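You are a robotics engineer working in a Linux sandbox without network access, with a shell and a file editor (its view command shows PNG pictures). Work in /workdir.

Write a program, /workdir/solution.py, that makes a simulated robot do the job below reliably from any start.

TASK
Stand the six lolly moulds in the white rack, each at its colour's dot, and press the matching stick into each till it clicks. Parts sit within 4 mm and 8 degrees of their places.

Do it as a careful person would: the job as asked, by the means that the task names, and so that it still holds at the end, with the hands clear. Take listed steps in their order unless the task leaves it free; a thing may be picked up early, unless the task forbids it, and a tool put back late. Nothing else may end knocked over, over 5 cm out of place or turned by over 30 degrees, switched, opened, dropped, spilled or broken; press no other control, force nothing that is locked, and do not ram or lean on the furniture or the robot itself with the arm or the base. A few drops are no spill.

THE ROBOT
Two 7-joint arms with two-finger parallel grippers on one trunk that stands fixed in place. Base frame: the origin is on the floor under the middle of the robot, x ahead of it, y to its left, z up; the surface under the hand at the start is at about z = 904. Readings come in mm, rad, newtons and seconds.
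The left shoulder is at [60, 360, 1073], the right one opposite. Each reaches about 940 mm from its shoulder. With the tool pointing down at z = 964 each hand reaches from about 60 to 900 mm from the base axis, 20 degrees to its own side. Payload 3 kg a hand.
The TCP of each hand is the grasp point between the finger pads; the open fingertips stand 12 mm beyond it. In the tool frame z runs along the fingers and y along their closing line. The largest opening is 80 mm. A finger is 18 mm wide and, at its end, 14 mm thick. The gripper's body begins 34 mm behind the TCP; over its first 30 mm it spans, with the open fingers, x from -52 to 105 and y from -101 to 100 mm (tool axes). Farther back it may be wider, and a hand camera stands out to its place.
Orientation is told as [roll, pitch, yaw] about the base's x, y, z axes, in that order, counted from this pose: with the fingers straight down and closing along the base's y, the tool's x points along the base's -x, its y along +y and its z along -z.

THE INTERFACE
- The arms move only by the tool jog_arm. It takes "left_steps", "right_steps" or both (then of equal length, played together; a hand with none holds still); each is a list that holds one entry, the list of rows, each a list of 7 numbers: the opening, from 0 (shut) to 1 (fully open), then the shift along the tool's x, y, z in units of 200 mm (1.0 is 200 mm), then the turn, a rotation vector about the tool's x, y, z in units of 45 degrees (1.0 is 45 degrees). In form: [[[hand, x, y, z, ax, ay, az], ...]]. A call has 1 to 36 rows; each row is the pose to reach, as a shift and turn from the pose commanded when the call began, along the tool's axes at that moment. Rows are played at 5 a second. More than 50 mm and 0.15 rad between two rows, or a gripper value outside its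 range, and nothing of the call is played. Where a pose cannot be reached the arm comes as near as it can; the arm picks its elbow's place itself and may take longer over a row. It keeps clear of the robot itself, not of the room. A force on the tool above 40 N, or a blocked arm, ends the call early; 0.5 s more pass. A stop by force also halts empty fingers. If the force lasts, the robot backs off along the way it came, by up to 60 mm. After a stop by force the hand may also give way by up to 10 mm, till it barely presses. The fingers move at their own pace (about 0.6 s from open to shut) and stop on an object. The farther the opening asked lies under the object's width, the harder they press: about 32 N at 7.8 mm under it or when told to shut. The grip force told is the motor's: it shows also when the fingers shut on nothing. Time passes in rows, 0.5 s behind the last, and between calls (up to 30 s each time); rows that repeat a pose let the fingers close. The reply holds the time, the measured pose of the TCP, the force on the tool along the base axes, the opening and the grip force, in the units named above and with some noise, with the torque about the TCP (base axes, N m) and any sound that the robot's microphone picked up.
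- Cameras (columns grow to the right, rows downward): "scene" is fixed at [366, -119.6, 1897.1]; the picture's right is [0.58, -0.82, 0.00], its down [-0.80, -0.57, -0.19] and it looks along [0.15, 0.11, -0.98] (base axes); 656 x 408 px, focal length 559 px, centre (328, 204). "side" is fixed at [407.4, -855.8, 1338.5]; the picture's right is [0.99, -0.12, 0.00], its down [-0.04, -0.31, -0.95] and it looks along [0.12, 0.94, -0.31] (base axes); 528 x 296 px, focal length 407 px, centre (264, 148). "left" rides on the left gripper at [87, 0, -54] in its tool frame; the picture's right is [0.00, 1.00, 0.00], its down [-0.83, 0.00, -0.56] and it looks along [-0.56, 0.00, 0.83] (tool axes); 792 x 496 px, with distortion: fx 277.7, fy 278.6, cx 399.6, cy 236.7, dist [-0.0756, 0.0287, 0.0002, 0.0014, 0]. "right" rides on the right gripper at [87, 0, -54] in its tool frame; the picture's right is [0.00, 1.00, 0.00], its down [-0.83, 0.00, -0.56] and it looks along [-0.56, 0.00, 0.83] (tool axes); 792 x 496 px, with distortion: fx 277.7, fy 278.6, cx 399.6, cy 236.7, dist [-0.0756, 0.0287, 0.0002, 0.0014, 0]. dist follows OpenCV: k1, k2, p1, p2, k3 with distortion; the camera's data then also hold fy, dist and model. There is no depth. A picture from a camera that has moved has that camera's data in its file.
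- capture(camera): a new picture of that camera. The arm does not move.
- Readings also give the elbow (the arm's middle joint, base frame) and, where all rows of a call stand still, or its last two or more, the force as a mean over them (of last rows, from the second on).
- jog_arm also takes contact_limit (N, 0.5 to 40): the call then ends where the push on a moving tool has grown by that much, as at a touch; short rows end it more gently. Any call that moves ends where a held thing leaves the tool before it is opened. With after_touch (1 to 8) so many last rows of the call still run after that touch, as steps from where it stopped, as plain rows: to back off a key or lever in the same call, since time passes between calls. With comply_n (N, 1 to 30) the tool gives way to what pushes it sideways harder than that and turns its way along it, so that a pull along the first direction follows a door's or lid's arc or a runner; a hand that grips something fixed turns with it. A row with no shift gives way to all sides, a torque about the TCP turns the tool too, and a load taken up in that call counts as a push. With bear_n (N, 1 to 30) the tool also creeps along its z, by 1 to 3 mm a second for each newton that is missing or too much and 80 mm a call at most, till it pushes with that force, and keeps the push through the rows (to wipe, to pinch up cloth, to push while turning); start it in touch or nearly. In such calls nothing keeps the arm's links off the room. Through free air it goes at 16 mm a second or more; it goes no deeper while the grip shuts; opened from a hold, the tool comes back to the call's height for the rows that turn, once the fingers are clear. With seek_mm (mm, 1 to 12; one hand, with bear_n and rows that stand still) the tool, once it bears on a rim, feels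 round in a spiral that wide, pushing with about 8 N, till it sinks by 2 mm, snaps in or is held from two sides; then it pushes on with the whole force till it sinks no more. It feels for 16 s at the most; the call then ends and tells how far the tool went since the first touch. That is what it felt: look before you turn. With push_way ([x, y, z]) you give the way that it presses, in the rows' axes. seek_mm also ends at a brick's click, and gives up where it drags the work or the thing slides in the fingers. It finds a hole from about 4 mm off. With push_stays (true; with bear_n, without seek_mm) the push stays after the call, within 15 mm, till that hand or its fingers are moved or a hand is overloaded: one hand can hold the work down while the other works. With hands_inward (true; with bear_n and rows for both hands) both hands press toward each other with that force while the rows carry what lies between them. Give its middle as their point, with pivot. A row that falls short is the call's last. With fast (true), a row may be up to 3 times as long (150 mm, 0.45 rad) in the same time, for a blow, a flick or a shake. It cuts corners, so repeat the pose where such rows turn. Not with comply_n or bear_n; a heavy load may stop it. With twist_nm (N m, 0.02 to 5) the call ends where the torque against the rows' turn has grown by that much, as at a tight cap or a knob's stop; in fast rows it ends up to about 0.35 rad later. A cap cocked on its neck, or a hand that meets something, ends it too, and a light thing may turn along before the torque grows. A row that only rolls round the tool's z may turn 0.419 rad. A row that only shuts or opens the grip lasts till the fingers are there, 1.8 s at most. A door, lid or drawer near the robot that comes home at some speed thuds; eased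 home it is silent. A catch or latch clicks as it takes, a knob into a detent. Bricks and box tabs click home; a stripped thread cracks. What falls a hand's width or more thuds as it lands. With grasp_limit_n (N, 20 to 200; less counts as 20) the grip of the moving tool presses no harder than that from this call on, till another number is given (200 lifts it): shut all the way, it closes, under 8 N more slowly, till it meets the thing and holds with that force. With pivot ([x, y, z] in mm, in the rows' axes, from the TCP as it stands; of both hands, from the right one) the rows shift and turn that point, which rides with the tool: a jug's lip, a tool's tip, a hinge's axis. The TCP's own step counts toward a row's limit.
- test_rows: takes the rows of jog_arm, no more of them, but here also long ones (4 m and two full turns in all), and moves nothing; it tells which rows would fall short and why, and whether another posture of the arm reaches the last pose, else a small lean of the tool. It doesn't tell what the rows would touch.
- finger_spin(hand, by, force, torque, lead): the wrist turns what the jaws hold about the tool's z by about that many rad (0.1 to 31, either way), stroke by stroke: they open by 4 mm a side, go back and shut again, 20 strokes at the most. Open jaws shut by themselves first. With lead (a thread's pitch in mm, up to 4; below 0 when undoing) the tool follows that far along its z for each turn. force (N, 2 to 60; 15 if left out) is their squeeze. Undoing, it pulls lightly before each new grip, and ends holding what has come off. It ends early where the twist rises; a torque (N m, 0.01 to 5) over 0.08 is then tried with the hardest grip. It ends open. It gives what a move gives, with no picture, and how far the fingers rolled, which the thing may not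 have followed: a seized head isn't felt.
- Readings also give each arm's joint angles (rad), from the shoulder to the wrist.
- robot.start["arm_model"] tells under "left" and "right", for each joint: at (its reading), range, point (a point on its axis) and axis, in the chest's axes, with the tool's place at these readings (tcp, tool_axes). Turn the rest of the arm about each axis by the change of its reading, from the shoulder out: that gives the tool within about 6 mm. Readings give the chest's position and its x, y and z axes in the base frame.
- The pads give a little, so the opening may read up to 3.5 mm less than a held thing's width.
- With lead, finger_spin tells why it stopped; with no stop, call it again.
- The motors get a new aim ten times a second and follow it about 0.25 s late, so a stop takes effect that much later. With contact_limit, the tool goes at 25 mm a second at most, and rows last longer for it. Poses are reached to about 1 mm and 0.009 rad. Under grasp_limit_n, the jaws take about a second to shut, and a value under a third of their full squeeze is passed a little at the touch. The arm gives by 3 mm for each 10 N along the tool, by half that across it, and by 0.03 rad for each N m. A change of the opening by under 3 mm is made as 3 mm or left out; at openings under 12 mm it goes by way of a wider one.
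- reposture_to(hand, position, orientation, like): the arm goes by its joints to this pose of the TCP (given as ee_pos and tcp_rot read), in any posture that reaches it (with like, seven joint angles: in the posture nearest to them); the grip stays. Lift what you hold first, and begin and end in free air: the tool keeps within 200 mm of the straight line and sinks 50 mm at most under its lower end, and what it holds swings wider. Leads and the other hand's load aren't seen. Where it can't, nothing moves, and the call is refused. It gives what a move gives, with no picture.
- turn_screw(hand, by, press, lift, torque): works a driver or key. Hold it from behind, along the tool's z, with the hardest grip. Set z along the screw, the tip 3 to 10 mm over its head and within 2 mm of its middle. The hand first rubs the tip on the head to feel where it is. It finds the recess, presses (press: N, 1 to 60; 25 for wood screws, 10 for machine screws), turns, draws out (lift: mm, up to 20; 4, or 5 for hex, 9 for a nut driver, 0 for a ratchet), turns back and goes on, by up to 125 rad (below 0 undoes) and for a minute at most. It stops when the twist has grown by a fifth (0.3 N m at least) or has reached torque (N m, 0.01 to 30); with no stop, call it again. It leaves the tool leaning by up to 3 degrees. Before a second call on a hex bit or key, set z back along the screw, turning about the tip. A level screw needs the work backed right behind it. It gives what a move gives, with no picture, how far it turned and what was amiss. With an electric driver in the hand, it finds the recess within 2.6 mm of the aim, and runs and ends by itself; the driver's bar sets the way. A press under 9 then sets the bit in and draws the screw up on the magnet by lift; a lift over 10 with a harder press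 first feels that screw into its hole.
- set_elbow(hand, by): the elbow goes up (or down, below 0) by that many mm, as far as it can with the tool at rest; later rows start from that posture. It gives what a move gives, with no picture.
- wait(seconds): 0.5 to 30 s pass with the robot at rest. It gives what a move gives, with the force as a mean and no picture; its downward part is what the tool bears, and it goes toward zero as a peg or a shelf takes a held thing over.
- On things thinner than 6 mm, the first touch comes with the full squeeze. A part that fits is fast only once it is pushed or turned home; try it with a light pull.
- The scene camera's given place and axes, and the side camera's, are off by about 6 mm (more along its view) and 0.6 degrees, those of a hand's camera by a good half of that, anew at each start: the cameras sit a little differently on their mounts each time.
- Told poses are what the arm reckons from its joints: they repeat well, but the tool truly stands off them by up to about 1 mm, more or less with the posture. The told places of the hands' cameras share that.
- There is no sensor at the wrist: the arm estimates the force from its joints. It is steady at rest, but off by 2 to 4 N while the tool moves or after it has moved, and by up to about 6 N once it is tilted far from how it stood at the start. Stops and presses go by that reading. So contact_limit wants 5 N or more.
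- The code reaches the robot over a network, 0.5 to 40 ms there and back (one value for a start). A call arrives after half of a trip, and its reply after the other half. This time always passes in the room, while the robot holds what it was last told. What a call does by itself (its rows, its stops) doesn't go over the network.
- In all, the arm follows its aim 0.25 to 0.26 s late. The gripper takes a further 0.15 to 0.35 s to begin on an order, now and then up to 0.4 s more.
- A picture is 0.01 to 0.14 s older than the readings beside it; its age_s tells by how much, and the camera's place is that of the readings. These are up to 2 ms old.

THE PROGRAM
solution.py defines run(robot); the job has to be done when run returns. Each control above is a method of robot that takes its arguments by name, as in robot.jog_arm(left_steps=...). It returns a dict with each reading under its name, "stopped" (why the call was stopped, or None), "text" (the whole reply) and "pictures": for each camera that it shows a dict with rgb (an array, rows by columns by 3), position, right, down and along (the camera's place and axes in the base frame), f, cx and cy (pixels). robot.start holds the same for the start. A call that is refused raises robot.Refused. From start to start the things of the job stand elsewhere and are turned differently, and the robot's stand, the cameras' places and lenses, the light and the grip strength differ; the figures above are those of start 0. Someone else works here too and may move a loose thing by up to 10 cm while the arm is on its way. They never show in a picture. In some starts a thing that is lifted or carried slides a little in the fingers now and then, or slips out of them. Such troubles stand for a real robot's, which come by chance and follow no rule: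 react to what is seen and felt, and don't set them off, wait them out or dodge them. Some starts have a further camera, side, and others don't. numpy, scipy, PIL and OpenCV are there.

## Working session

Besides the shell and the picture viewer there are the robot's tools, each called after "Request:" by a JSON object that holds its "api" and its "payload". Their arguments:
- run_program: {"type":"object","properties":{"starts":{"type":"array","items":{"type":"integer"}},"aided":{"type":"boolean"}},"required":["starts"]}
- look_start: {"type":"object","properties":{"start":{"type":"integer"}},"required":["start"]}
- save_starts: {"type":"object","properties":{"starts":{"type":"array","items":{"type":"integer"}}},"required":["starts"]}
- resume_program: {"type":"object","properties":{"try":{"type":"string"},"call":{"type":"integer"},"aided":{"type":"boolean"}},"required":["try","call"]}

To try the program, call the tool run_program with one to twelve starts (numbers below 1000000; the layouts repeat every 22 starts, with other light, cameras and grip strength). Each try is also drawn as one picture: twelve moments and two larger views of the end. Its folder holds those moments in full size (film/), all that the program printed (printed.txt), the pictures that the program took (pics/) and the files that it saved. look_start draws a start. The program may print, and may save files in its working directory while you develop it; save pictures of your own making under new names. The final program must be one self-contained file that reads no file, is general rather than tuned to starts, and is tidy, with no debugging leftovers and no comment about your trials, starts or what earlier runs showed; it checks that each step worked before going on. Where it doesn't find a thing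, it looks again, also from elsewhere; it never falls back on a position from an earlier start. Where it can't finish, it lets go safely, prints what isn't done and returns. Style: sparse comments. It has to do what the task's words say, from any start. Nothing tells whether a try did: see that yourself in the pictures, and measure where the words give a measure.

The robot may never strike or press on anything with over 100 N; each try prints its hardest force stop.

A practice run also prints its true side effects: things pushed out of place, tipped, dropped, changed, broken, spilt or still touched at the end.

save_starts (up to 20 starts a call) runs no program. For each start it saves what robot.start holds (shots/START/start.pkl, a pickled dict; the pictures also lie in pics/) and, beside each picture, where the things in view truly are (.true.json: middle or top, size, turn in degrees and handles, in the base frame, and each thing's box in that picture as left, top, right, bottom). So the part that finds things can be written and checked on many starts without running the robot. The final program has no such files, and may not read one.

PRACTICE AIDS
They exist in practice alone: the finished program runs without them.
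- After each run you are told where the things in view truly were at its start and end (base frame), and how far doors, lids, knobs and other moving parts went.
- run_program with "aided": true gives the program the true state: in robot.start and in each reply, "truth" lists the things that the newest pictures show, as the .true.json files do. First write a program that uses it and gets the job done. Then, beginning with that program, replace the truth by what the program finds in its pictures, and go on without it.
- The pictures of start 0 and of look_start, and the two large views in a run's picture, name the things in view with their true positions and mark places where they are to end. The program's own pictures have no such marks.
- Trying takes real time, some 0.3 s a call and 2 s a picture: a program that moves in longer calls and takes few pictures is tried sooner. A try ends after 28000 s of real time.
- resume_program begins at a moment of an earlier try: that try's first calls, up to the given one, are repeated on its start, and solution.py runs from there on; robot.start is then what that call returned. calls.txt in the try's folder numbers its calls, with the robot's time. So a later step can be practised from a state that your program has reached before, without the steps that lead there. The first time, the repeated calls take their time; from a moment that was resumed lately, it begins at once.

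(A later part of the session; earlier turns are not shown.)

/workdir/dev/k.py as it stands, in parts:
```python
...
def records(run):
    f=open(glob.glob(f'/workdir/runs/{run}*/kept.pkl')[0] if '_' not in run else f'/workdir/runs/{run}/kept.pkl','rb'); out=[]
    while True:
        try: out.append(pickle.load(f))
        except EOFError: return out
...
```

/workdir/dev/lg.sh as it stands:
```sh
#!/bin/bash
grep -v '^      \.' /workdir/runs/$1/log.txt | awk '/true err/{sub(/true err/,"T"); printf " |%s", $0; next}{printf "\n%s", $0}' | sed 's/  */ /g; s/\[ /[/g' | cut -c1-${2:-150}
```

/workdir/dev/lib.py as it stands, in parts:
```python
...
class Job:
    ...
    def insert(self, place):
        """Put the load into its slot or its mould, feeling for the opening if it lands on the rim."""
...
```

```bash
cd /workdir && dev/lg.sh 012_start10 170
```

```text
30 survey [654.1 -95.2 914.5] []
30 pressing? orange stick 10.7 11.7
30 pressing? yellow stick 2.8 2.8
54 take blue mould right cost 0.2 tilt 0 yaw 89 [0. 0. 30.] w 23.0 op 35
54 hover 0.82 78 [0.9 1. -0. -0.2 -0. 1.4] | T [0.9 1.6 0.3] tilt 0/0
58 gap 21.8
60 hand 0.73 132 [0.4 0. -0.1 0. 0.5 0. ] | T [1. 1.1 1.1] tilt 1/1
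63 put goal cost 0.0 tilt 1 yaw 90 [655.1 -176.4 961.4]
63 hand 0.76 131 [-0.1 0. 0.1 0. 0.1 0. ] | T [1.6 0.8 0.2] tilt 1/0
67 lowered 0.0 0 0 [-0.2, 0.6, 0.4]
71 take yellow mould right cost 1.1 tilt 15 yaw 88 [0. 8.5 30. ] w 39.0 op 51
71 hover 0.74 118 [2.1 1. 0.1 -0.3 -0.4 -1.4] | T [1.1 0.8 0.5] tilt 0/0
77 gap 38.0
79 hand 0.72 171 [0.3 0.5 -1.2 -0.5 0.3 0.1] | T [0.4 -0.1 1.9] tilt 0/0
83 put goal cost 0.4 tilt 15 yaw 180 [654.1 -68. 961.5]
83 hand 0.48 170 [-0.4 -0.2 0.2 0.1 0.4 0. ] | T [0.2 0.1 1.1] tilt 0/1
88 lowered 0.9 0 0 [0.0, 1.2, -0.1]
100 take purple mould left cost 0.9 tilt 30 yaw -90 [0. 0. 30.] w 23.0 op 35
100 hover 0.72 117 [-0.2 -2.6 -0.3 0.4 0.1 -0.1] | T [-0.6 -2.2 0. ] tilt 0/0
104 gap 22.0
105 hand 0.72 147 [0. -0.1 -0.4 0.4 0. -0.1] | T [-0.7 -2. 0.2] tilt 1/0
108 put goal cost 0.7 tilt 30 yaw -90 [649.6 -231.1 961.4]
108 hand 0.76 149 [0.8 -0.2 -0.3 0.3 0.1 -0.2] | T [0.2 -1.3 -0. ] tilt 0/1
113 lowered -0.4 0 0 [1.9, 1.0, 3.1]
124 take red mould right cost 2.2 tilt 15 yaw 89 [12. 0. 30.] w 23.0 op 35
124 hover 0.72 86 [0.5 0.5 -0.1 -0.2 0. 1.8] | T [0.8 1.2 0.1] tilt 0/0
128 gap 22.0
130 hand 0.64 124 [-0.5 0. 0.2 -0. 0.5 -0. ] | T [0.5 0.1 0.8] tilt 1/0
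133 put goal cost 0.2 tilt 15 yaw 90 [653.7 39.6 961.5]
133 hand 0.69 124 [-0. -0.1 0. 0.1 0. -0. ] | T [1.1 0.8 0.1] tilt 0/0
137 lowered -0.3 0 0 [-1.7, -0.2, 6.1]
149 take orange mould right cost 3.4 tilt 5 yaw 92 [0. 0. 30.] w 23.0 op 37
149 hover 0.77 88 [0.5 0.9 -0. -0.1 -0.4 1.4] | T [1.7 1.4 0.2] tilt 0/0
153 gap 22.3
155 hand 0.81 141 [-0. 1.1 -1.2 -2.5 -2.3 1.6] | T [2.4 1.1 1. ] tilt 3/2
159 put goal cost 0.2 tilt 3 yaw 92 [654.3 -14.3 961.5]
159 hand 0.76 139 [-0.1 0.1 0.3 0. 0.3 -0. ] | T [0.9 0.8 0.6] tilt 0/1
164 lowered -0.1 0 0 [-2.6, 0.7, 1.7]
173 take green mould right cost 3.3 tilt 0 yaw 1 [0. 0. 21.] w 39.0 op 51
173 hover 0.79 110 [1.2 -0.2 -0. -0.1 0.3 -0.1] | T [1.9 0.4 0.1] tilt 0/0
177 gap 37.4
179 hand 0.75 175 [0. -0.3 0.1 0.3 -0.6 -0.1] | T [1.7 0.3 0.6] tilt 1/0
189 put stop cost 3.0 tilt 1 yaw 160 [349.3 83.4 944.3]
189 hand 0.77 169 [-0.6 0.2 -0.1 -0.2 1. 0.1] | T [-0.3 0.7 0.7] tilt 1/1
201 take green mould right cost 0.0 tilt 0 yaw 70 [0. 0. 30.] w 23.0 op 35
201 hover 0.74 106 [0.8 0.8 -0.1 -0.5 -0.2 -0.1] | T [1.2 1.2 0.3] tilt 1/0
204 gap 21.8
206 hand 0.70 132 [-0.2 0. -0.5 0. -0.1 0.1] | T [1.3 1. 0.2] tilt 1/0
209 put goal cost 0.0 tilt 0 yaw 91 [654.6 -123.9 961.5]
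209 hand 0.77 130 [-0.4 0.2 0.2 -0.1 -0.1 0.2] | T [0.7 1.3 0.5] tilt 0/1
214 lowered -0.3 0 0 [-1.4, 1.5, 1.0]
219 take purple stick right cost 0.0 tilt 0 yaw 91 [0. 0. 28.] w 12.0 op 24
219 hover 0.80 68 [1.1 1.1 0.1 -0.2 -0.2 -0.3] | T [1.4 0.9 0.3] tilt 0/0
223 gap 11.3
225 hand 0.79 69 [-0.8 -0.3 -0.5 0.3 -0.1 -0. ] | T [1.2 0.3 0.8] tilt 0/0
227 put goal cost 0.0 tilt 0 yaw 90 [657.2 -230. 998.4]
227 hand 0.73 64 [-0.2 -0. 0.1 -0.1 -0. -0. ] | T [1.1 1.1 0.4] tilt 0/0
233 press -0.3 [-2.6, 1.5, 7.7] True
238 take blue stick right cost 0.0 tilt 0 yaw 90 [0. 0. 28.] w 12.0 op 24
238 hover 0.83 68 [1.2 0.8 0.1 -0.2 -0.3 0.6] | T [1.3 0.8 0.3] tilt 0/0
241 gap 11.3
244 hand 0.79 69 [-0.3 -0.2 -0.1 0.2 0. -0. ] | T [0.4 0.3 0.6] tilt 0/0
246 put goal cost 0.0 tilt 0 yaw 90 [656. -176.1 998.5]
246 hand 0.74 63 [-0.1 0. 0.2 -0.1 0. -0. ] | T [1.5 0.7 0.1] tilt 0/0
251 press -0.4 [-0.3, 1.4, 7.9] True
256 take red stick right cost 0.0 tilt 0 yaw 91 [0. 0. 28.] w 12.0 op 24
256 hover 0.83 69 [1.3 1. 0.1 -0.1 -0.3 -1.1] | T [1.8 0.9 0.2] tilt 0/0
260 gap 11.3
262 hand 0.76 72 [-0.4 -0.3 -1. 0.3 0. 0. ] | T [1.4 0.7 -0.4] tilt 0/0
265 put goal cost 0.0 tilt 0 yaw 90 [654.5 39.6 998.5]
265 hand 0.73 65 [0.5 -0. -0.2 0. 0. -0. ] | T [0.9 0.5 0.2] tilt 0/0
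270 press -0.1 [-0.9, -0.3, 6.2] True
282 take yellow stick right cost 2.8 tilt 5 yaw 89 [0. 7. 34.] w 18.0 op 30
282 hover 0.66 74 [0.1 3.3 0.1 -0.3 0.2 -0.1] | T [1.4 2.3 0.1] tilt 79/79
285 gap 18.3
287 hand 0.60 31 [0.2 0.1 0.3 0.2 1.5 -0.2] | T [2.6 1.1 0. ] tilt 78/80
293 put goal cost 1.6 tilt 73 yaw 180 [655.5 -69.1 998.5]
293 hand 0.45 19 [-0.1 -0. -0.2 0. 0. -0. ] | T [2. 1.6 -0. ] tilt 0/3
298 press -0.5 [1.6, 1.0, 12.5] True
315 take green stick left cost 3.7 tilt 27 yaw -84 [0. -7. 27.] w 18.0 op 30
315 hover 0.72 87 [-0.2 -0.5 -0.4 0.4 0. 0.1] | T [-0.3 -1.5 0.5] tilt 102/102
318 gap 17.7
320 hand 0.76 35 [2.6 -0. -0.8 0. 2.8 -0. ] | T [-0.7 0.9 -0.7] tilt 99/101
326 put goal cost 4.0 tilt 72 yaw -180 [656. -123.5 998.5]
326 hand 0.60 21 [0.1 0. -0.1 -0. 0. 0. ] | T [0.6 -0.1 2. ] tilt 0/2
331 press 0.7 [0.9, 0.1, 6.2] True
339 take orange stick left cost 11.4 tilt 55 yaw -161 [0. 3. -36.] w 10.6 op 24
339 hover 0.86 109 [0.2 1.4 -0.1 -0. 0.1 -0. ] | T [-0.2 0.1 1.1] tilt 102/102
343 gap 10.4
345 hand 0.76 123 [-4.6 -0.3 1.9 0.8 -6.7 0.7] | T [-0.6 0. 0.3] tilt 102/101
353 put stop cost 7.1 tilt 55 yaw -89 [380.2 -96.4 920.1]
353 hand 0.77 122 [-0.1 0. 0.1 0. -0.1 0.1] | T [-0.8 -0.4 0.1] tilt 102/102
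363 take orange stick left cost 3.2 tilt 27 yaw -90 [0. 7. 34.] w 18.0 op 30
363 hover 0.59 83 [0.4 -0. -0.3 0. 0.1 -0. ] | T [-0.4 -0.5 0.9] tilt 102/102
367 gap 18.3
368 hand 0.73 31 [2.1 0. 0.6 -0.1 3.4 0. ] | T [-0.1 1.5 -0.9] tilt 99/101
376 put goal cost 1.6 tilt 72 yaw -180 [652.3 -15.2 999.2]
376 hand 0.58 17 [0.1 -0. -0. -0. 0. -0. ] | T [0.2 0.3 2.3] tilt 0/2
381 press -2.6 [2.6, -1.3, 5.8] True
413 survey [652.2 -96.7 914.5] []
425 take green mould right cost 13.6 tilt 1 yaw 90 [0. 0. 30.] w 23.0 op 39
425 hover 0.19 7 [2.6 0.5 0. -0. 0.1 0.5] | T [3.7 0.7 6. ] tilt 0/0
425 TROUBLE the green mould is not where it was
454 survey [653.7 -97. 914. ] []
498 survey [653.6 -97.2 914. ] []
534 survey [653.6 -97.1 914. ] []
574 survey [653.6 -97.2 914. ] []
574 pressing? yellow mould inf inf
624 survey [653.4 -97.5 914. ] []
665 survey [653.5 -97.2 914. ] ['yellow mould', 'green mould']
707 survey [653.5 -97.5 914. ] ['green mould']
707 pressing? yellow mould inf inf
758 survey [653.5 -97.4 914. ] ['green mould']
758 pressing? yellow mould inf inf
810 survey [653.6 -97.3 914. ] ['green mould']
810 pressing? yellow mould inf inf
857 survey [653.6 -97.2 914. ] ['green mould']
857 pressing? yellow mould inf inf
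899 survey [653.5 -97.3 914. ] ['green mould']
899 pressing? yellow mould inf inf
943 survey [653.5 -97.3 914. ] ['green mould']
943 pressing? yellow mould inf inf
```

```bash
cd /workdir && dev/lg.sh 012_start13 150 | tail -62; echo; echo ======; dev/lg.sh 012_start0 150 | tail -48
```

```text
290 hover 0.91 118 [-0.1 -0.8 0.5 -0.2 0.1 -0.1] | T [-0.1 -1. 0.4] tilt 88/88
294 gap 38.7
295 hand 0.81 147 [4.5 1.6 6.5 -2.5 0.1 1.2] | T [0.1 -1.1 -0.7] tilt 89/88
304 put stop cost 3.6 tilt 45 yaw 10 [380.4 125.7 944.1]
304 hand 0.81 147 [-0.1 -0.2 0. 0.3 -0.1 -0.1] | T [0.9 -0.2 0.7] tilt 1/1
316 take yellow mould right cost 0.0 tilt 0 yaw 100 [0. 0. 30.] w 23.0 op 35
316 hover 0.76 113 [-0.5 1.6 -0.1 -0.3 -0. -2.5] | T [-0.2 0.3 0. ] tilt 0/0
320 gap 22.1
321 hand 0.79 144 [0.1 -0.1 0.7 0.1 0.4 -0.1] | T [0.4 -0.1 -0.4] tilt 1/0
324 put goal cost 0.0 tilt 0 yaw 91 [657.4 34.2 961.2]
324 hand 0.83 144 [0.4 -0.1 -0.3 0.2 -0. -0.1] | T [-0.1 -0.1 -0.6] tilt 0/0
329 lowered -0.4 0 0 [0.1, -1.1, 0.1]
339 take orange stick left cost 0.0 tilt 0 yaw -89 [0. 0. 36.] w 12.0 op 24
339 hover 0.83 78 [-0.1 -0.2 -0. 0. -0.1 0.6] | T [0.6 0.2 0.2] tilt 0/0
343 gap 11.7
345 hand 0.74 91 [-0.7 0.1 0.2 -0.1 -0.1 -0. ] | T [0.1 -0.6 0. ] tilt 0/0
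347 put goal cost 0.0 tilt 0 yaw -89 [656.3 87.4 998.2]
347 hand 0.72 84 [-0.4 0.1 0.4 -0. -0. 0. ] | T [0.5 -0.5 -0.7] tilt 0/0
352 press -0.7 [0.2, -1.0, 6.7] True
363 take yellow stick right cost 0.0 tilt 0 yaw 91 [0. 0. 28.] w 12.0 op 24
363 hover 0.84 74 [0.1 -0.4 -0. -0.1 0. 0.1] | T [-0.2 -0.2 -0.2] tilt 0/0
366 gap 11.7
369 hand 0.79 77 [-0.3 -0.1 0.5 -0.1 -0. -0.1] | T [0.8 -0.6 -1. ] tilt 0/0
371 put goal cost 0.0 tilt 0 yaw 91 [657.8 33.2 998.2]
371 hand 0.77 90 [-0. 0.1 0. 0. 0. -0. ] | T [0.4 0.4 -0. ] tilt 0/0
376 press -0.9 [-0.8, -2.0, 7.3] True
381 take blue stick right cost 0.0 tilt 0 yaw 90 [0. 0. 36.] w 12.0 op 24
381 hover 0.85 71 [-0.1 -0.1 0.1 -0.2 -0. 0.4] | T [-0.3 0. -0. ] tilt 0/0
385 gap 11.7
387 hand 0.83 73 [0.3 -0. -0.1 -0. -0. -0. ] | T [0.7 0.6 -1.2] tilt 0/0
389 put goal cost 0.0 tilt 0 yaw 91 [659.5 -75. 998.1]
389 hand 0.84 66 [0.1 0. -0.2 -0.1 0. -0. ] | T [0.2 -0. -0.1] tilt 0/0
394 press -0.9 [-1.5, -1.6, 5.2] True
399 take green stick right cost 0.0 tilt 0 yaw 91 [0. 0. 28.] w 12.0 op 24
399 hover 0.84 72 [0.2 -1.5 -0.1 -0.2 -0.2 0.3] | T [1.2 -0.7 -0. ] tilt 0/0
403 gap 11.7
405 hand 0.79 76 [-0.5 -0.1 0.1 0.1 -0. -0. ] | T [0.6 -0.1 -0.6] tilt 0/0
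407 put goal cost 0.0 tilt 0 yaw 91 [658.3 -21. 998.1]
407 hand 0.80 70 [-0.2 0. 0.2 -0. 0. -0. ] | T [0.6 -0. -0.9] tilt 0/0
412 press -0.4 [0.1, -2.1, 8.0] True
417 take purple stick right cost 0.1 tilt 0 yaw 92 [0. 0. 28.] w 12.0 op 24
417 hover 0.85 72 [0.5 -1.4 0. -0.1 -0. -1.1] | T [0.4 -0.7 -0.1] tilt 0/0
421 gap 11.6
423 hand 0.80 78 [0.1 -0.2 0. 0.2 0.1 0. ] | T [0.4 0. -0.4] tilt 0/0
426 put goal cost 0.0 tilt 0 yaw 91 [661.2 -126.4 996.2]
426 hand 0.77 69 [0.2 -0. -0.1 -0. 0.1 0. ] | T [0.9 -0.6 -0.7] tilt 1/0
431 press 12.4 [-2.2, -1.6, 23.4] False
432 press 6.3 [0.0, -1.5, 3.3] False
436 press 6.2 [-1.4, -2.2, 15.7] False
438 press 5.9 [-3.2, -2.6, 27.0] False
442 press 5.4 [-3.8, -1.7, 15.3] False
444 press 5.1 [-6.9, -2.9, 27.1] False
448 press 5.6 [-1.0, -2.0, 15.8] False
449 press 5.3 [-4.4, -2.8, 25.9] False
454 press 5.7 [-3.1, -1.8, 15.3] False
455 press 5.5 [-3.1, -1.1, 25.1] False
460 press 0.3 [-1.0, -2.2, 6.6] True
468 take purple stick right cost 4.3 tilt 60 yaw -179 [0. 7. 34.] w 18.0 op 30
468 hover 0.59 33 [5.2 -5.7 -0. -0.1 -0.1 -0.6] | T [4.2 -2.8 -5.6] tilt 21/0
486 take purple stick left cost 5.5 tilt 75 yaw -179 [0. 7. 34.] w 18.0 op 30
486 hover 0.49 46 [0.3 1.2 0. -0.1 0.2 -0.9] | T [4.5 -1.6 -5.6] tilt 21/0
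486 TROUBLE the rack has moved

======
286 put goal cost 0.0 tilt 0 yaw 90 [600.8 -181.5 998.9]
286 hand 0.75 68 [-0. 0.1 0. -0.1 0. 0.1] | T [-0.4 -1.1 -0.6] tilt 0/1
291 press -1.2 [0.0, -0.5, 4.3] True
296 take blue stick right cost 0.0 tilt 0 yaw 91 [0. 0. 36.] w 12.0 op 24
296 hover 0.84 70 [-0.3 -0.9 -0.1 0. 0.2 -0.8] | T [-0.2 -0.8 0.6] tilt 0/0
300 gap 11.6
302 hand 0.86 69 [0.1 0.2 1. -0.2 -0. 0.1] | T [-0. 0.4 -1.5] tilt 0/0
304 put goal cost 0.0 tilt 0 yaw 90 [601.4 -127.8 998.9]
304 hand 0.82 63 [-0.1 0. 0.1 -0.1 -0. 0.1] | T [0. 0.1 -0.6] tilt 0/1
309 press -1.8 [-0.8, -0.6, 5.7] True
314 take green stick right cost 0.0 tilt 0 yaw 91 [0. 0. 28.] w 12.0 op 24
314 hover 0.81 56 [-1. -1.8 -0.1 -0. 0.3 -0.9] | T [-0.1 -0.9 0.4] tilt 0/0
318 gap 11.4
320 hand 0.78 73 [-0.7 0.1 1.2 -0.1 -0.1 0. ] | T [0.3 -0.2 -0.9] tilt 1/0
322 put goal cost 0.0 tilt 0 yaw 90 [601. -73.6 998.9]
322 hand 0.78 67 [-0.3 0. 0. 0. -0. 0. ] | T [-0.3 -0.7 -0.7] tilt 0/0
327 press -0.9 [0.2, -0.6, 5.7] True
337 take yellow stick left cost 1.5 tilt 0 yaw -92 [0. 0. 36.] w 12.0 op 24
337 hover 0.67 79 [-0.2 0.4 -0.3 -0.1 -0.2 2. ] | T [0.2 0.8 0.3] tilt 0/1
341 gap 11.4
343 hand 0.74 75 [-1.2 0.1 1.8 0.1 -0.3 0. ] | T [0.3 -0. -0.4] tilt 1/1
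346 put goal cost 0.0 tilt 0 yaw -90 [601.4 -17.4 999. ]
346 hand 0.73 65 [-0.5 -0.4 0.6 0.3 -0.1 -0.2] | T [0.1 -0.5 -1.1] tilt 0/1
351 press -1.1 [0.6, -0.4, 5.5] False
352 press -2.7 [-1.5, -0.2, 14.2] True
365 take red stick right cost 12.5 tilt 17 yaw 9 [-12. 21.5 5.3] w 3.9 op 19
365 hover 0.71 88 [-0.1 -0.3 -0.1 0. 0. -0.1] | T [-0.3 -0.5 1.3] tilt 102/102
370 gap 3.8
372 hand 0.79 120 [-0. 0.2 2.1 0.1 -1.1 -0.5] | T [0.6 -1. -0.9] tilt 107/106
380 put stop cost 5.8 tilt 12 yaw 129 [330.7 76.4 920.6]
380 hand 0.77 119 [-0. -0.3 0.3 1. -0. -0.6] | T [0.1 0.1 -0.3] tilt 101/100
389 take red stick right cost 2.7 tilt 27 yaw -140 [0. 7. 27.] w 18.0 op 30
389 hover 0.53 89 [1.2 0.4 -0.5 0.1 -0.2 -0.8] | T [0.9 -0.2 1.1] tilt 102/102
393 gap 17.9
395 hand 0.76 33 [2.8 0.1 0.8 -0.1 3.8 0.1] | T [2.4 1. -0.9] tilt 98/101
401 put goal cost 1.6 tilt 71 yaw 179 [604.4 88.6 1001.1]
401 hand 0.66 20 [0.1 0. -0.1 -0. 0. 0. ] | T [1.3 -0.5 2.9] tilt 0/3
406 press -1.2 [0.1, -0.2, 9.5] False
408 press -2.2 [-0.5, -2.5, 22.1] False
418 take red stick right cost 0.0 tilt 0 yaw 89 [0. 0. 28.] w 12.0 op 24
418 hover 0.20 68 [0.7 -1. -0. 0. -0. -1.1] | T [1.1 1.8 6.5] tilt 0/2
418 TROUBLE the red stick is not where it was
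448 survey [603.7 -45.2 914. ] ['purple mould']
448 pressing? orange stick 13.7 14.9
473 take yellow mould right cost 8.7 tilt 26 yaw 79 [12. 0. 30.] w 23.0 op 40
473 hover 0.55 19 [0.1 -0.3 0. 0. -0. -0.3] | T [1.6 -1.6 3.7] tilt 0/0
477 gap 28.1
480 TROUBLE the right hand did not arrive: None
```

```bash
cd /workdir && dev/lg.sh 012_start2 150 | cut -c1-140; cat dev/k.py
```

```text
30 survey [603.7 -45.5 914.9] []
30 pressing? red stick 13.0 15.4
59 take red stick left cost 13.0 tilt 19 yaw 4 [12. -21.5 5.3] w 3.9 op 16
59 hover 0.77 97 [-0.3 0.3 -0.2 -0.1 -0. 0.1] | T [-1.1 -0.3 1.3] tilt 102/102
62 gap 3.9
64 hand 0.79 139 [-0.7 0.1 0. -0.1 -0.1 0.2] | T [0.1 0.2 0.1] tilt 102/102
78 TROUBLE the left hand did not arrive: stopped in row 25 (left hand): the held thing left the tool; the commanded pose is now the measured
104 survey [603.9 -45.5 914.9] []
104 pressing? orange stick 13.7 16.4
123 take orange stick right cost 13.7 tilt 9 yaw 60 [12. -20.5 5.3] w 3.9 op 18
123 hover 0.81 72 [-0.7 -0.9 -0. -0. -0.1 0.5] | T [-0.1 -1.4 0.8] tilt 102/102
130 gap 3.9
133 hand 0.74 160 [-1.4 -0.5 0.2 1. -3.7 -0.4] | T [0. -0.5 0.8] tilt 100/100
142 put stop cost 5.6 tilt 12 yaw -141 [330.2 75.5 920.4]
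142 hand 0.71 152 [-0.4 0.7 1.3 -0.9 -0.2 1.1] | T [0.7 -1.6 0.7] tilt 101/100
147 pressing? green stick 9.1 10.4
156 take blue mould right cost 0.0 tilt 0 yaw 90 [0. 0. 30.] w 23.0 op 35
156 hover 0.84 81 [-0.3 0.2 -0.1 -0.3 -0. -0.5] | T [-0.3 -0.8 0.6] tilt 0/0
160 gap 22.1
162 hand 0.81 140 [-0.1 0.2 -0.4 -0.2 0.3 0. ] | T [-0.3 -0.3 1.5] tilt 0/0
164 put goal cost 0.0 tilt 0 yaw 90 [602.4 -126.3 961.9]
164 hand 0.77 138 [-0.3 -0.1 0.2 0.1 -0.1 -0. ] | T [-0.2 0.1 0.3] tilt 0/0
169 lowered -0.3 0 0 [1.5, 0.8, 0.1]
180 take yellow mould left cost 0.2 tilt 15 yaw -91 [0. 0. 30.] w 23.0 op 35
180 hover 0.80 85 [-0.6 0.2 0. 0.2 -0.1 1.2] | T [-0.3 -0.6 0.7] tilt 0/0
184 gap 22.1
186 hand 0.61 111 [0.7 -0.2 0.9 0.2 0.3 0.1] | T [0.2 0.1 0.5] tilt 0/0
189 put goal cost 0.1 tilt 15 yaw -90 [603.6 -18.1 961.9]
189 hand 0.64 110 [-0.6 0.1 0.5 -0. -0.1 0. ] | T [-0.3 -0.1 0.1] tilt 0/1
193 lowered -1.1 0 0 [0.6, 0.3, 4.1]
197 take purple mould left cost 0.2 tilt 15 yaw -91 [0. 0. 30.] w 23.0 op 35
197 hover 0.74 98 [0.2 -0.3 -0.1 0.1 -0.3 2.3] | T [0.4 -1.1 0.7] tilt 0/0
201 gap 22.1
202 hand 0.65 148 [-0.3 -0.1 -0. 0.3 0.3 -0. ] | T [0.7 -1.6 0. ] tilt 0/1
207 put goal cost 0.2 tilt 15 yaw -90 [603.6 -179.8 962. ]
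207 hand 0.72 149 [0.7 -0.5 -0.2 0.4 0.5 -0.2] | T [0.1 -0.9 -0.4] tilt 1/1
211 lowered -1.1 0 0 [0.6, 1.0, 3.3]
222 take red mould right cost 1.1 tilt 15 yaw 89 [12. 0. 30.] w 23.0 op 35
222 hover 0.72 87 [-0.2 0.4 -0.1 -0.3 -0. -0.1] | T [-0.5 -0.6 0.6] tilt 0/0
226 gap 22.4
229 hand 0.69 130 [-0.3 -0.1 -0. 0.1 0.5 -0.1] | T [-0.4 -1.1 0.9] tilt 1/0
231 put goal cost 0.1 tilt 15 yaw 90 [603.4 89.8 961.8]
231 hand 0.71 128 [-0.5 0. 0.4 0.1 0.1 -0. ] | T [-0.2 -0.8 1.1] tilt 0/1
235 lowered -0.3 0 0 [2.2, 1.7, 0.0]
246 take orange mould right cost 4.3 tilt 5 yaw 93 [0. 0. 30.] w 23.0 op 36
246 hover 0.76 87 [-0.7 0. 0. -0.4 0. -2.9] | T [-0.9 -0.9 0.7] tilt 0/0
250 gap 22.4
252 hand 0.80 145 [-2.2 1.1 -1. -2.3 -3.3 1.8] | T [-0.4 -1.1 1.3] tilt 1/1
255 put goal cost 0.2 tilt 4 yaw 92 [603.8 35.8 961.8]
255 hand 0.79 142 [-0.3 0. 0.3 0. 0.2 -0.1] | T [-0.3 -0.6 1.2] tilt 0/0
260 lowered -0.1 0 0 [0.9, 0.5, 4.7]
269 take green mould right cost 3.3 tilt 0 yaw 3 [0. 0. 30.] w 39.0 op 51
269 hover 0.79 111 [-0. 0.2 0. 0. 0.3 -2.8] | T [0.3 -1.1 0.7] tilt 0/0
272 gap 38.2
274 hand 0.80 174 [-0. -0.3 -0.3 0.4 -0.3 -0.2] | T [-0.2 -1. 0.6] tilt 0/0
281 put stop cost 3.0 tilt 0 yaw 10 [390.4 135.3 944.6]
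281 hand 0.74 175 [-0. 0. -0. 0. -0.2 0.1] | T [0.9 -0.9 0.1] tilt 0/1
292 take green mould right cost 0.0 tilt 0 yaw 100 [0. 0. 30.] w 23.0 op 35
292 hover 0.73 111 [-0.3 1.3 -0.1 -0.4 -0.3 -0.7] | T [-0.9 -0.4 0.4] tilt 1/0
296 gap 22.1
297 hand 0.76 137 [-0.3 -0. 0.6 0.1 0. -0. ] | T [-0.3 -0.4 0.1] tilt 1/0
300 put goal cost 0.0 tilt 0 yaw 90 [600. -73.1 961.9]
300 hand 0.80 138 [-0. 0.1 -0.1 -0. -0.2 0.1] | T [-0.9 0.3 0.8] tilt 0/1
305 lowered -0.5 0 0 [1.7, 1.1, -0.3]
315 take blue stick left cost 0.0 tilt 0 yaw -90 [0. 0. 36.] w 12.0 op 24
315 hover 0.86 66 [-0.3 0.1 -0. 0.1 -0.1 0.1] | T [-0.5 -0.2 0.7] tilt 0/0
318 gap 11.7
320 hand 0.77 65 [-0. 0. 0.8 -0. -0. 0. ] | T [-0.1 0.2 -0.1] tilt 0/1
322 put goal cost 0.0 tilt 0 yaw -90 [603.1 -125. 998.9]
322 hand 0.71 57 [-0.3 0. 0.6 -0.1 -0.1 0.1] | T [-0.3 -0.3 -0.7] tilt 0/0
328 press -0.9 [0.1, 0.1, 6.3] True
338 take purple stick right cost 0.0 tilt 0 yaw 89 [0. 0. 28.] w 12.0 op 24
338 hover 0.83 72 [-0.7 -0.7 0. -0.1 -0.2 0.5] | T [-0.5 -1.1 0.7] tilt 0/0
342 gap 11.7
344 hand 0.80 74 [-0.3 -0.2 0.2 0.1 -0. -0.1] | T [-0.5 -0.9 0.8] tilt 0/0
346 TROUBLE the right hand did not arrive: stopped in row 8 (right hand): the held thing left the tool; the commanded pose is now the measur
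"""Replay of kept records."""
import sys; sys.path.insert(0,'/workdir/dev')
from lib import *
import glob
from geo import tile
def records(run):
    f=open(glob.glob(f'/workdir/runs/{run}*/kept.pkl')[0] if '_' not in run else f'/workdir/runs/{run}/kept.pkl','rb'); out=[]
    while True:
        try: out.append(pickle.load(f))
        except EOFError: return out
def views(r):
    out=[]
    for d in r['views']:
        m=Mount(); m.offset,m.white=d['offset'],d['white']
        v=View.__new__(View); v.name,v.mount,v.gap,v.told,v.focal,v.centre,v.dist=d['name'],m,d['gap'],d['told'],d['focal'],d['centre'],d['dist']
        v.rgb=np.ascontiguousarray(cv2.imdecode(d['jpg'],1)[...,::-1]); v.size=np.array(v.rgb.shape[1::-1]); v.tool=v.told@inv(CAMERA_MOUNT); v.robot=Solids(*d['robot']); out.append(v)
    return out
def scene(r):
    sc=Scene(r['rack']); sc.kitchen,sc.slots=r['kitchen'],r['slots']
    for p,T in zip(sc.parts,r['parts']): p.T=T
    return sc
def crop(v,sc,part,Ts,size=420,mm=75):
    P=Ts[0][:3,3]; c=v.project(P); rr=mm*v.focal[0]/norm(v.local(P)); k=size/2/rr
    M=np.array([[k,0,-(c[0]-rr)*k],[0,k,-(c[1]-rr)*k]])
    im=cv2.warpAffine(np.ascontiguousarray(v.rgb[...,::-1]),M,(size,size),flags=cv2.INTER_CUBIC)
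    for T,col in zip(Ts,((255,255,255),(0,255,0),(255,0,255))):
        p,_=outline(v,part.shape.pieces,T,3); sh=v.shows(p,sc.obstacles(part))
        for q,s in zip(v.project(p),sh): cv2.circle(im,tuple(np.round(M[:,:2]@q+M[:,2]).astype(int)),1 if s else 0,col,-1)
    return im
if __name__=='__main__':
    R=records(sys.argv[1]); ims=[]
    for t in sys.argv[2:]:
        for r in R:
            if int(r['time'])==int(t) and r['part'] is not None:
                sc=scene(r); v=views(r)[0]; im=crop(v,sc,sc.parts[r['part']],[r['T']]); cv2.putText(im,t+' '+r['kind'],(5,15),0,.5,(0,255,255),1); ims.append(im)
    cv2.imwrite('/workdir/v/a.png',tile(ims,min(3,len(ims))))
```

```bash
cd /workdir && grep -n -A14 '^401 hand' runs/012_start0/log.txt | cut -c1-220; echo; grep -n -A24 '^426 hand' runs/012_start13/log.txt | cut -c1-200; grep -h -o 'g[0-9.]* .*$' runs/012_*/log.txt | sed 's/^g[0-9.]* *//; s/[0-9.]\+/N/g' | sort | uniq -c | sort -rn | head -20; ls runs/012_start0; cat > /tmp/t.py <<'E'
import sys; sys.path.insert(0,'/workdir/dev')
from k import *
for r in records('012_start0'):
    if r['kind']=='check': R=r['rack'][:3,:3]; print(int(r['time']), '%.1e'%np.abs(R@R.T-np.eye(3)).max(), end='; ')
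E
OMP_NUM_THREADS=1 python3 /tmp/t.py
```

```text
    657 
     61 N
     17 snap
     12 stopped in row N (right hand): the force on the tool changed by as much as was asked; the 
      9 stopped in row N (right hand): the force on the tool changed by as much as was asked; the  
      3 left the tool; the commanded pose is now the measured one
      2 stopped in row N (left hand): the force on the tool changed by as much as was asked; the c 
      2 stopped in row N (left hand): the force on the tool changed by as much as was asked; the  
      1 thud
      1 stopped in row N (right hand): the held thing left the tool; the commanded pose is now the thud
      1 stopped in row N (right hand): the held thing left the tool; the commanded pose is now th 
      1 stopped in row N (left hand): the held thing left the tool; the commanded pose is now the 
calls.txt
film
film.png
kept.pkl
log.txt
pics
printed.txt
solution.py
57 2.2e-16; 62 6.7e-16; 70 2.2e-15; 78 6.7e-15; 84 2.0e-14; 86 5.9e-14; 96 1.8e-13; 101 5.3e-13; 104 1.6e-12; 114 4.8e-12; 119 1.4e-11; 122 4.3e-11; 140 1.3e-10; 145 3.9e-10; 159 1.2e-09; 172 1.2e-09; 177 1.2e-09; 181 1.2e-09; 201 3.5e-09; 206 3.5e-09; 215 3.5e-09; 232 3.5e-09; 237 3.5e-09; 247 3.5e-09; 259 3.5e-09; 263 3.5e-09; 268 3.5e-09; 278 1.0e-08; 284 3.1e-08; 286 9.4e-08; 296 2.8e-07; 302 8.5e-07; 304 2.5e-06; 314 7.6e-06; 320 2.3e-05; 322 6.9e-05; 337 2.1e-04; 343 6.2e-04; 346 1.9e-03; 365 5.6e-03; 372 1.7e-02; 380 5.1e-02; 389 5.1e-02; 395 5.1e-02; 401 5.1e-02; 473 1.1e-16; 
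```

```bash
cd /workdir && grep -A12 '^401  *hand' runs/012_start0/log.txt | cut -c1-200; echo; grep -A16 '^426  *hand' runs/012_start13/log.txt | cut -c1-200; echo; grep -B3 -A12 'left the tool' runs/012_start13/log.txt | cut -c1-200 | head -50
```

```text
401   hand 0.66 20 [ 0.1  0.  -0.1 -0.   0.   0. ]
        true err [ 1.3 -0.5  2.9] tilt 0/3
      . 404.2 r n7 [ 597.   93. 1057.] e[ 0.4 -0.  -0.1] F[-0.1 -2.  -0.1] g17.9  
      . 406.6 r n9 [ 597.   93. 1028.] e[ 0.4 -0.   2.8] F[ 0.1 -0.2  9.5] g17.9  
406   press -1.2 [0.1, -0.2, 9.5] False
      . 408.1 r n5 [ 597.   93. 1021.] e[ 0.8 -0.4  8.8] F[-0.5 -2.5 22.1] g17.9  
408   press -2.2 [-0.5, -2.5, 22.1] False
      . 408.9 r n1 [ 598.   93. 1031.] e[-0.1  0.  -0.2] F[-0.1 -2.4  3.9] g17.9  
      . 410.2 r n1 [ 598.   93. 1031.] e[-0.1  0.  -0.1] F[ 0.2 -1.2  0.3] g29.9  snap
      . 411.9 r n6 [ 598.   93. 1114.] e[-0.7  0.3 -2.2] F[-0.3 -1.   0. ] g29.9  
      . drift 1.07 room -1 sway 30
      . 418.0 r n17 [ 604.   93. 1077.] e[ 0.1 -0.2 -2.3] F[ 0.1 -1.2  0.1] g23.9  
418 take red stick right cost 0.0 tilt 0 yaw 89 [ 0.  0. 28.] w 12.0 op 24

426   hand 0.77 69 [ 0.2 -0.  -0.1 -0.   0.1  0. ]
        true err [ 0.9 -0.6 -0.7] tilt 1/0
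      . 429.0 r n8 [ 661. -123. 1043.] e[-0.6  0.7  0.9] F[ 1.  -1.7 -0.4] g11.6  
      . 431.3 r n9 [ 661. -123. 1014.] e[ 0.9  1.4 16.4] F[-2.2 -1.6 23.4] g11.7  
431   press 12.4 [-2.2, -1.6, 23.4] False
      . 432.6 r n7 [ 661. -123. 1007.] e[ 0.9  0.6 17.3] F[ 0.  -1.5  3.3] g11.6 stopped in row 3 (right hand): the force on the tool changed by as much as was asked; the  
432   press 6.3 [0.0, -1.5, 3.3] False
      . 434.3 r n5 [ 661. -123. 1043.] e[-1.5  0.1 -1.4] F[ 0.  -0.6  0. ] g11.6  
      . 436.6 r n9 [ 661. -123. 1014.] e[-1.1  1.1 10.2] F[-1.4 -2.2 15.7] g11.6  
436   press 6.2 [-1.4, -2.2, 15.7] False
      . 438.1 r n5 [ 661. -123. 1007.] e[-0.8  1.2 16.9] F[-3.2 -2.6 27. ] g11.7  
438   press 5.9 [-3.2, -2.6, 27.0] False
      . 440.1 r n6 [ 661. -123. 1043.] e[ -0.8  -0.2 -15.4] F[-0.5 -1.9 -1.1] g11.6  
      . 442.6 r n10 [ 661. -123. 1014.] e[ 0.2 -0.3  9.4] F[-3.8 -1.7 15.3] g11.7  
442   press 5.4 [-3.8, -1.7, 15.3] False
      . 444.1 r n5 [ 661. -123. 1007.] e[ 0.7 -0.4 16.1] F[-6.9 -2.9 27.1] g11.7  
444   press 5.1 [-6.9, -2.9, 27.1] False

      . 238.2 r n9 [ 722.  178. 1039.] e[ 0.3  0.1 -0.8] F[ 0.2 -1.1 -0.3] g20.6  
238   hand 0.83 83 [ 4.9  0.5 -5.2 -1.6 -9.8  1.6]
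        true err [ 0.6  0.7 -0.7] tilt 23/23
      . 246.0 r n19 [ 381. -107.  961.] e[0.1 2.8 5.1] F[-0.2 -2.1 -0.5] g0.0 stopped in row 19 (right hand): the held thing left the tool; the commanded pose is now th 
246 TROUBLE the right hand did not arrive: stopped in row 19 (right hand): the held thing left the tool; the commanded pose is now the measured one
      . drift 0.69 room 30 sway 2
      . 247.8 r n1 [ 382. -104.  966.] e[ 0.1 -0.1  0.1] F[-0.5 -1.8  0.5] g0.0  0.12
      . 251.2 r n14 [ 330. -430. 1194.] e[-0.5 -0.5  0.4] F[-0.4 -0.6 -0.9] g80.0  
      . 254.7 l n15 [ 720.  133. 1116.] e[-0.6  0.1  0.9] F[-0.2  1.3 -0.5] g79.6  
      . 257.9 l n13 [ 748.   94. 1109.] e[ 0.1 -0.6 -1. ] F[0.3 2.  0.8] g79.6  
      . 260.1 l n8 [ 625.   95. 1119.] e[ 0.4 -0.1  1. ] F[-0.5  1.7 -1.3] g79.6  
      . drift 0.69 room 28 sway 7
      . 262.0 l n1 [ 625.   96. 1120.] e[ 0.1  0.5 -0.1] F[2.  3.  0.7] g79.6  0.03
      . 264.5 l n9 [ 460.  154. 1154.] e[0.1 0.  0.1] F[ 2.6  3.3 -0.7] g79.6  
      . 266.8 l n9 [ 330.  430. 1194.] e[-0.3  0.   0.3] F[ 3.7  4.8 -0.4] g79.6  
      . 269.4 r n9 [ 460. -144. 1154.] e[-0.1  0.6 -0. ] F[-0.1 -2.1  1.4] g80.0  
      . 271.7 r n9 [ 624.  -85. 1119.] e[-0.6  0.  -0.7] F[-1.  -1.  -1.5] g80.0  
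```

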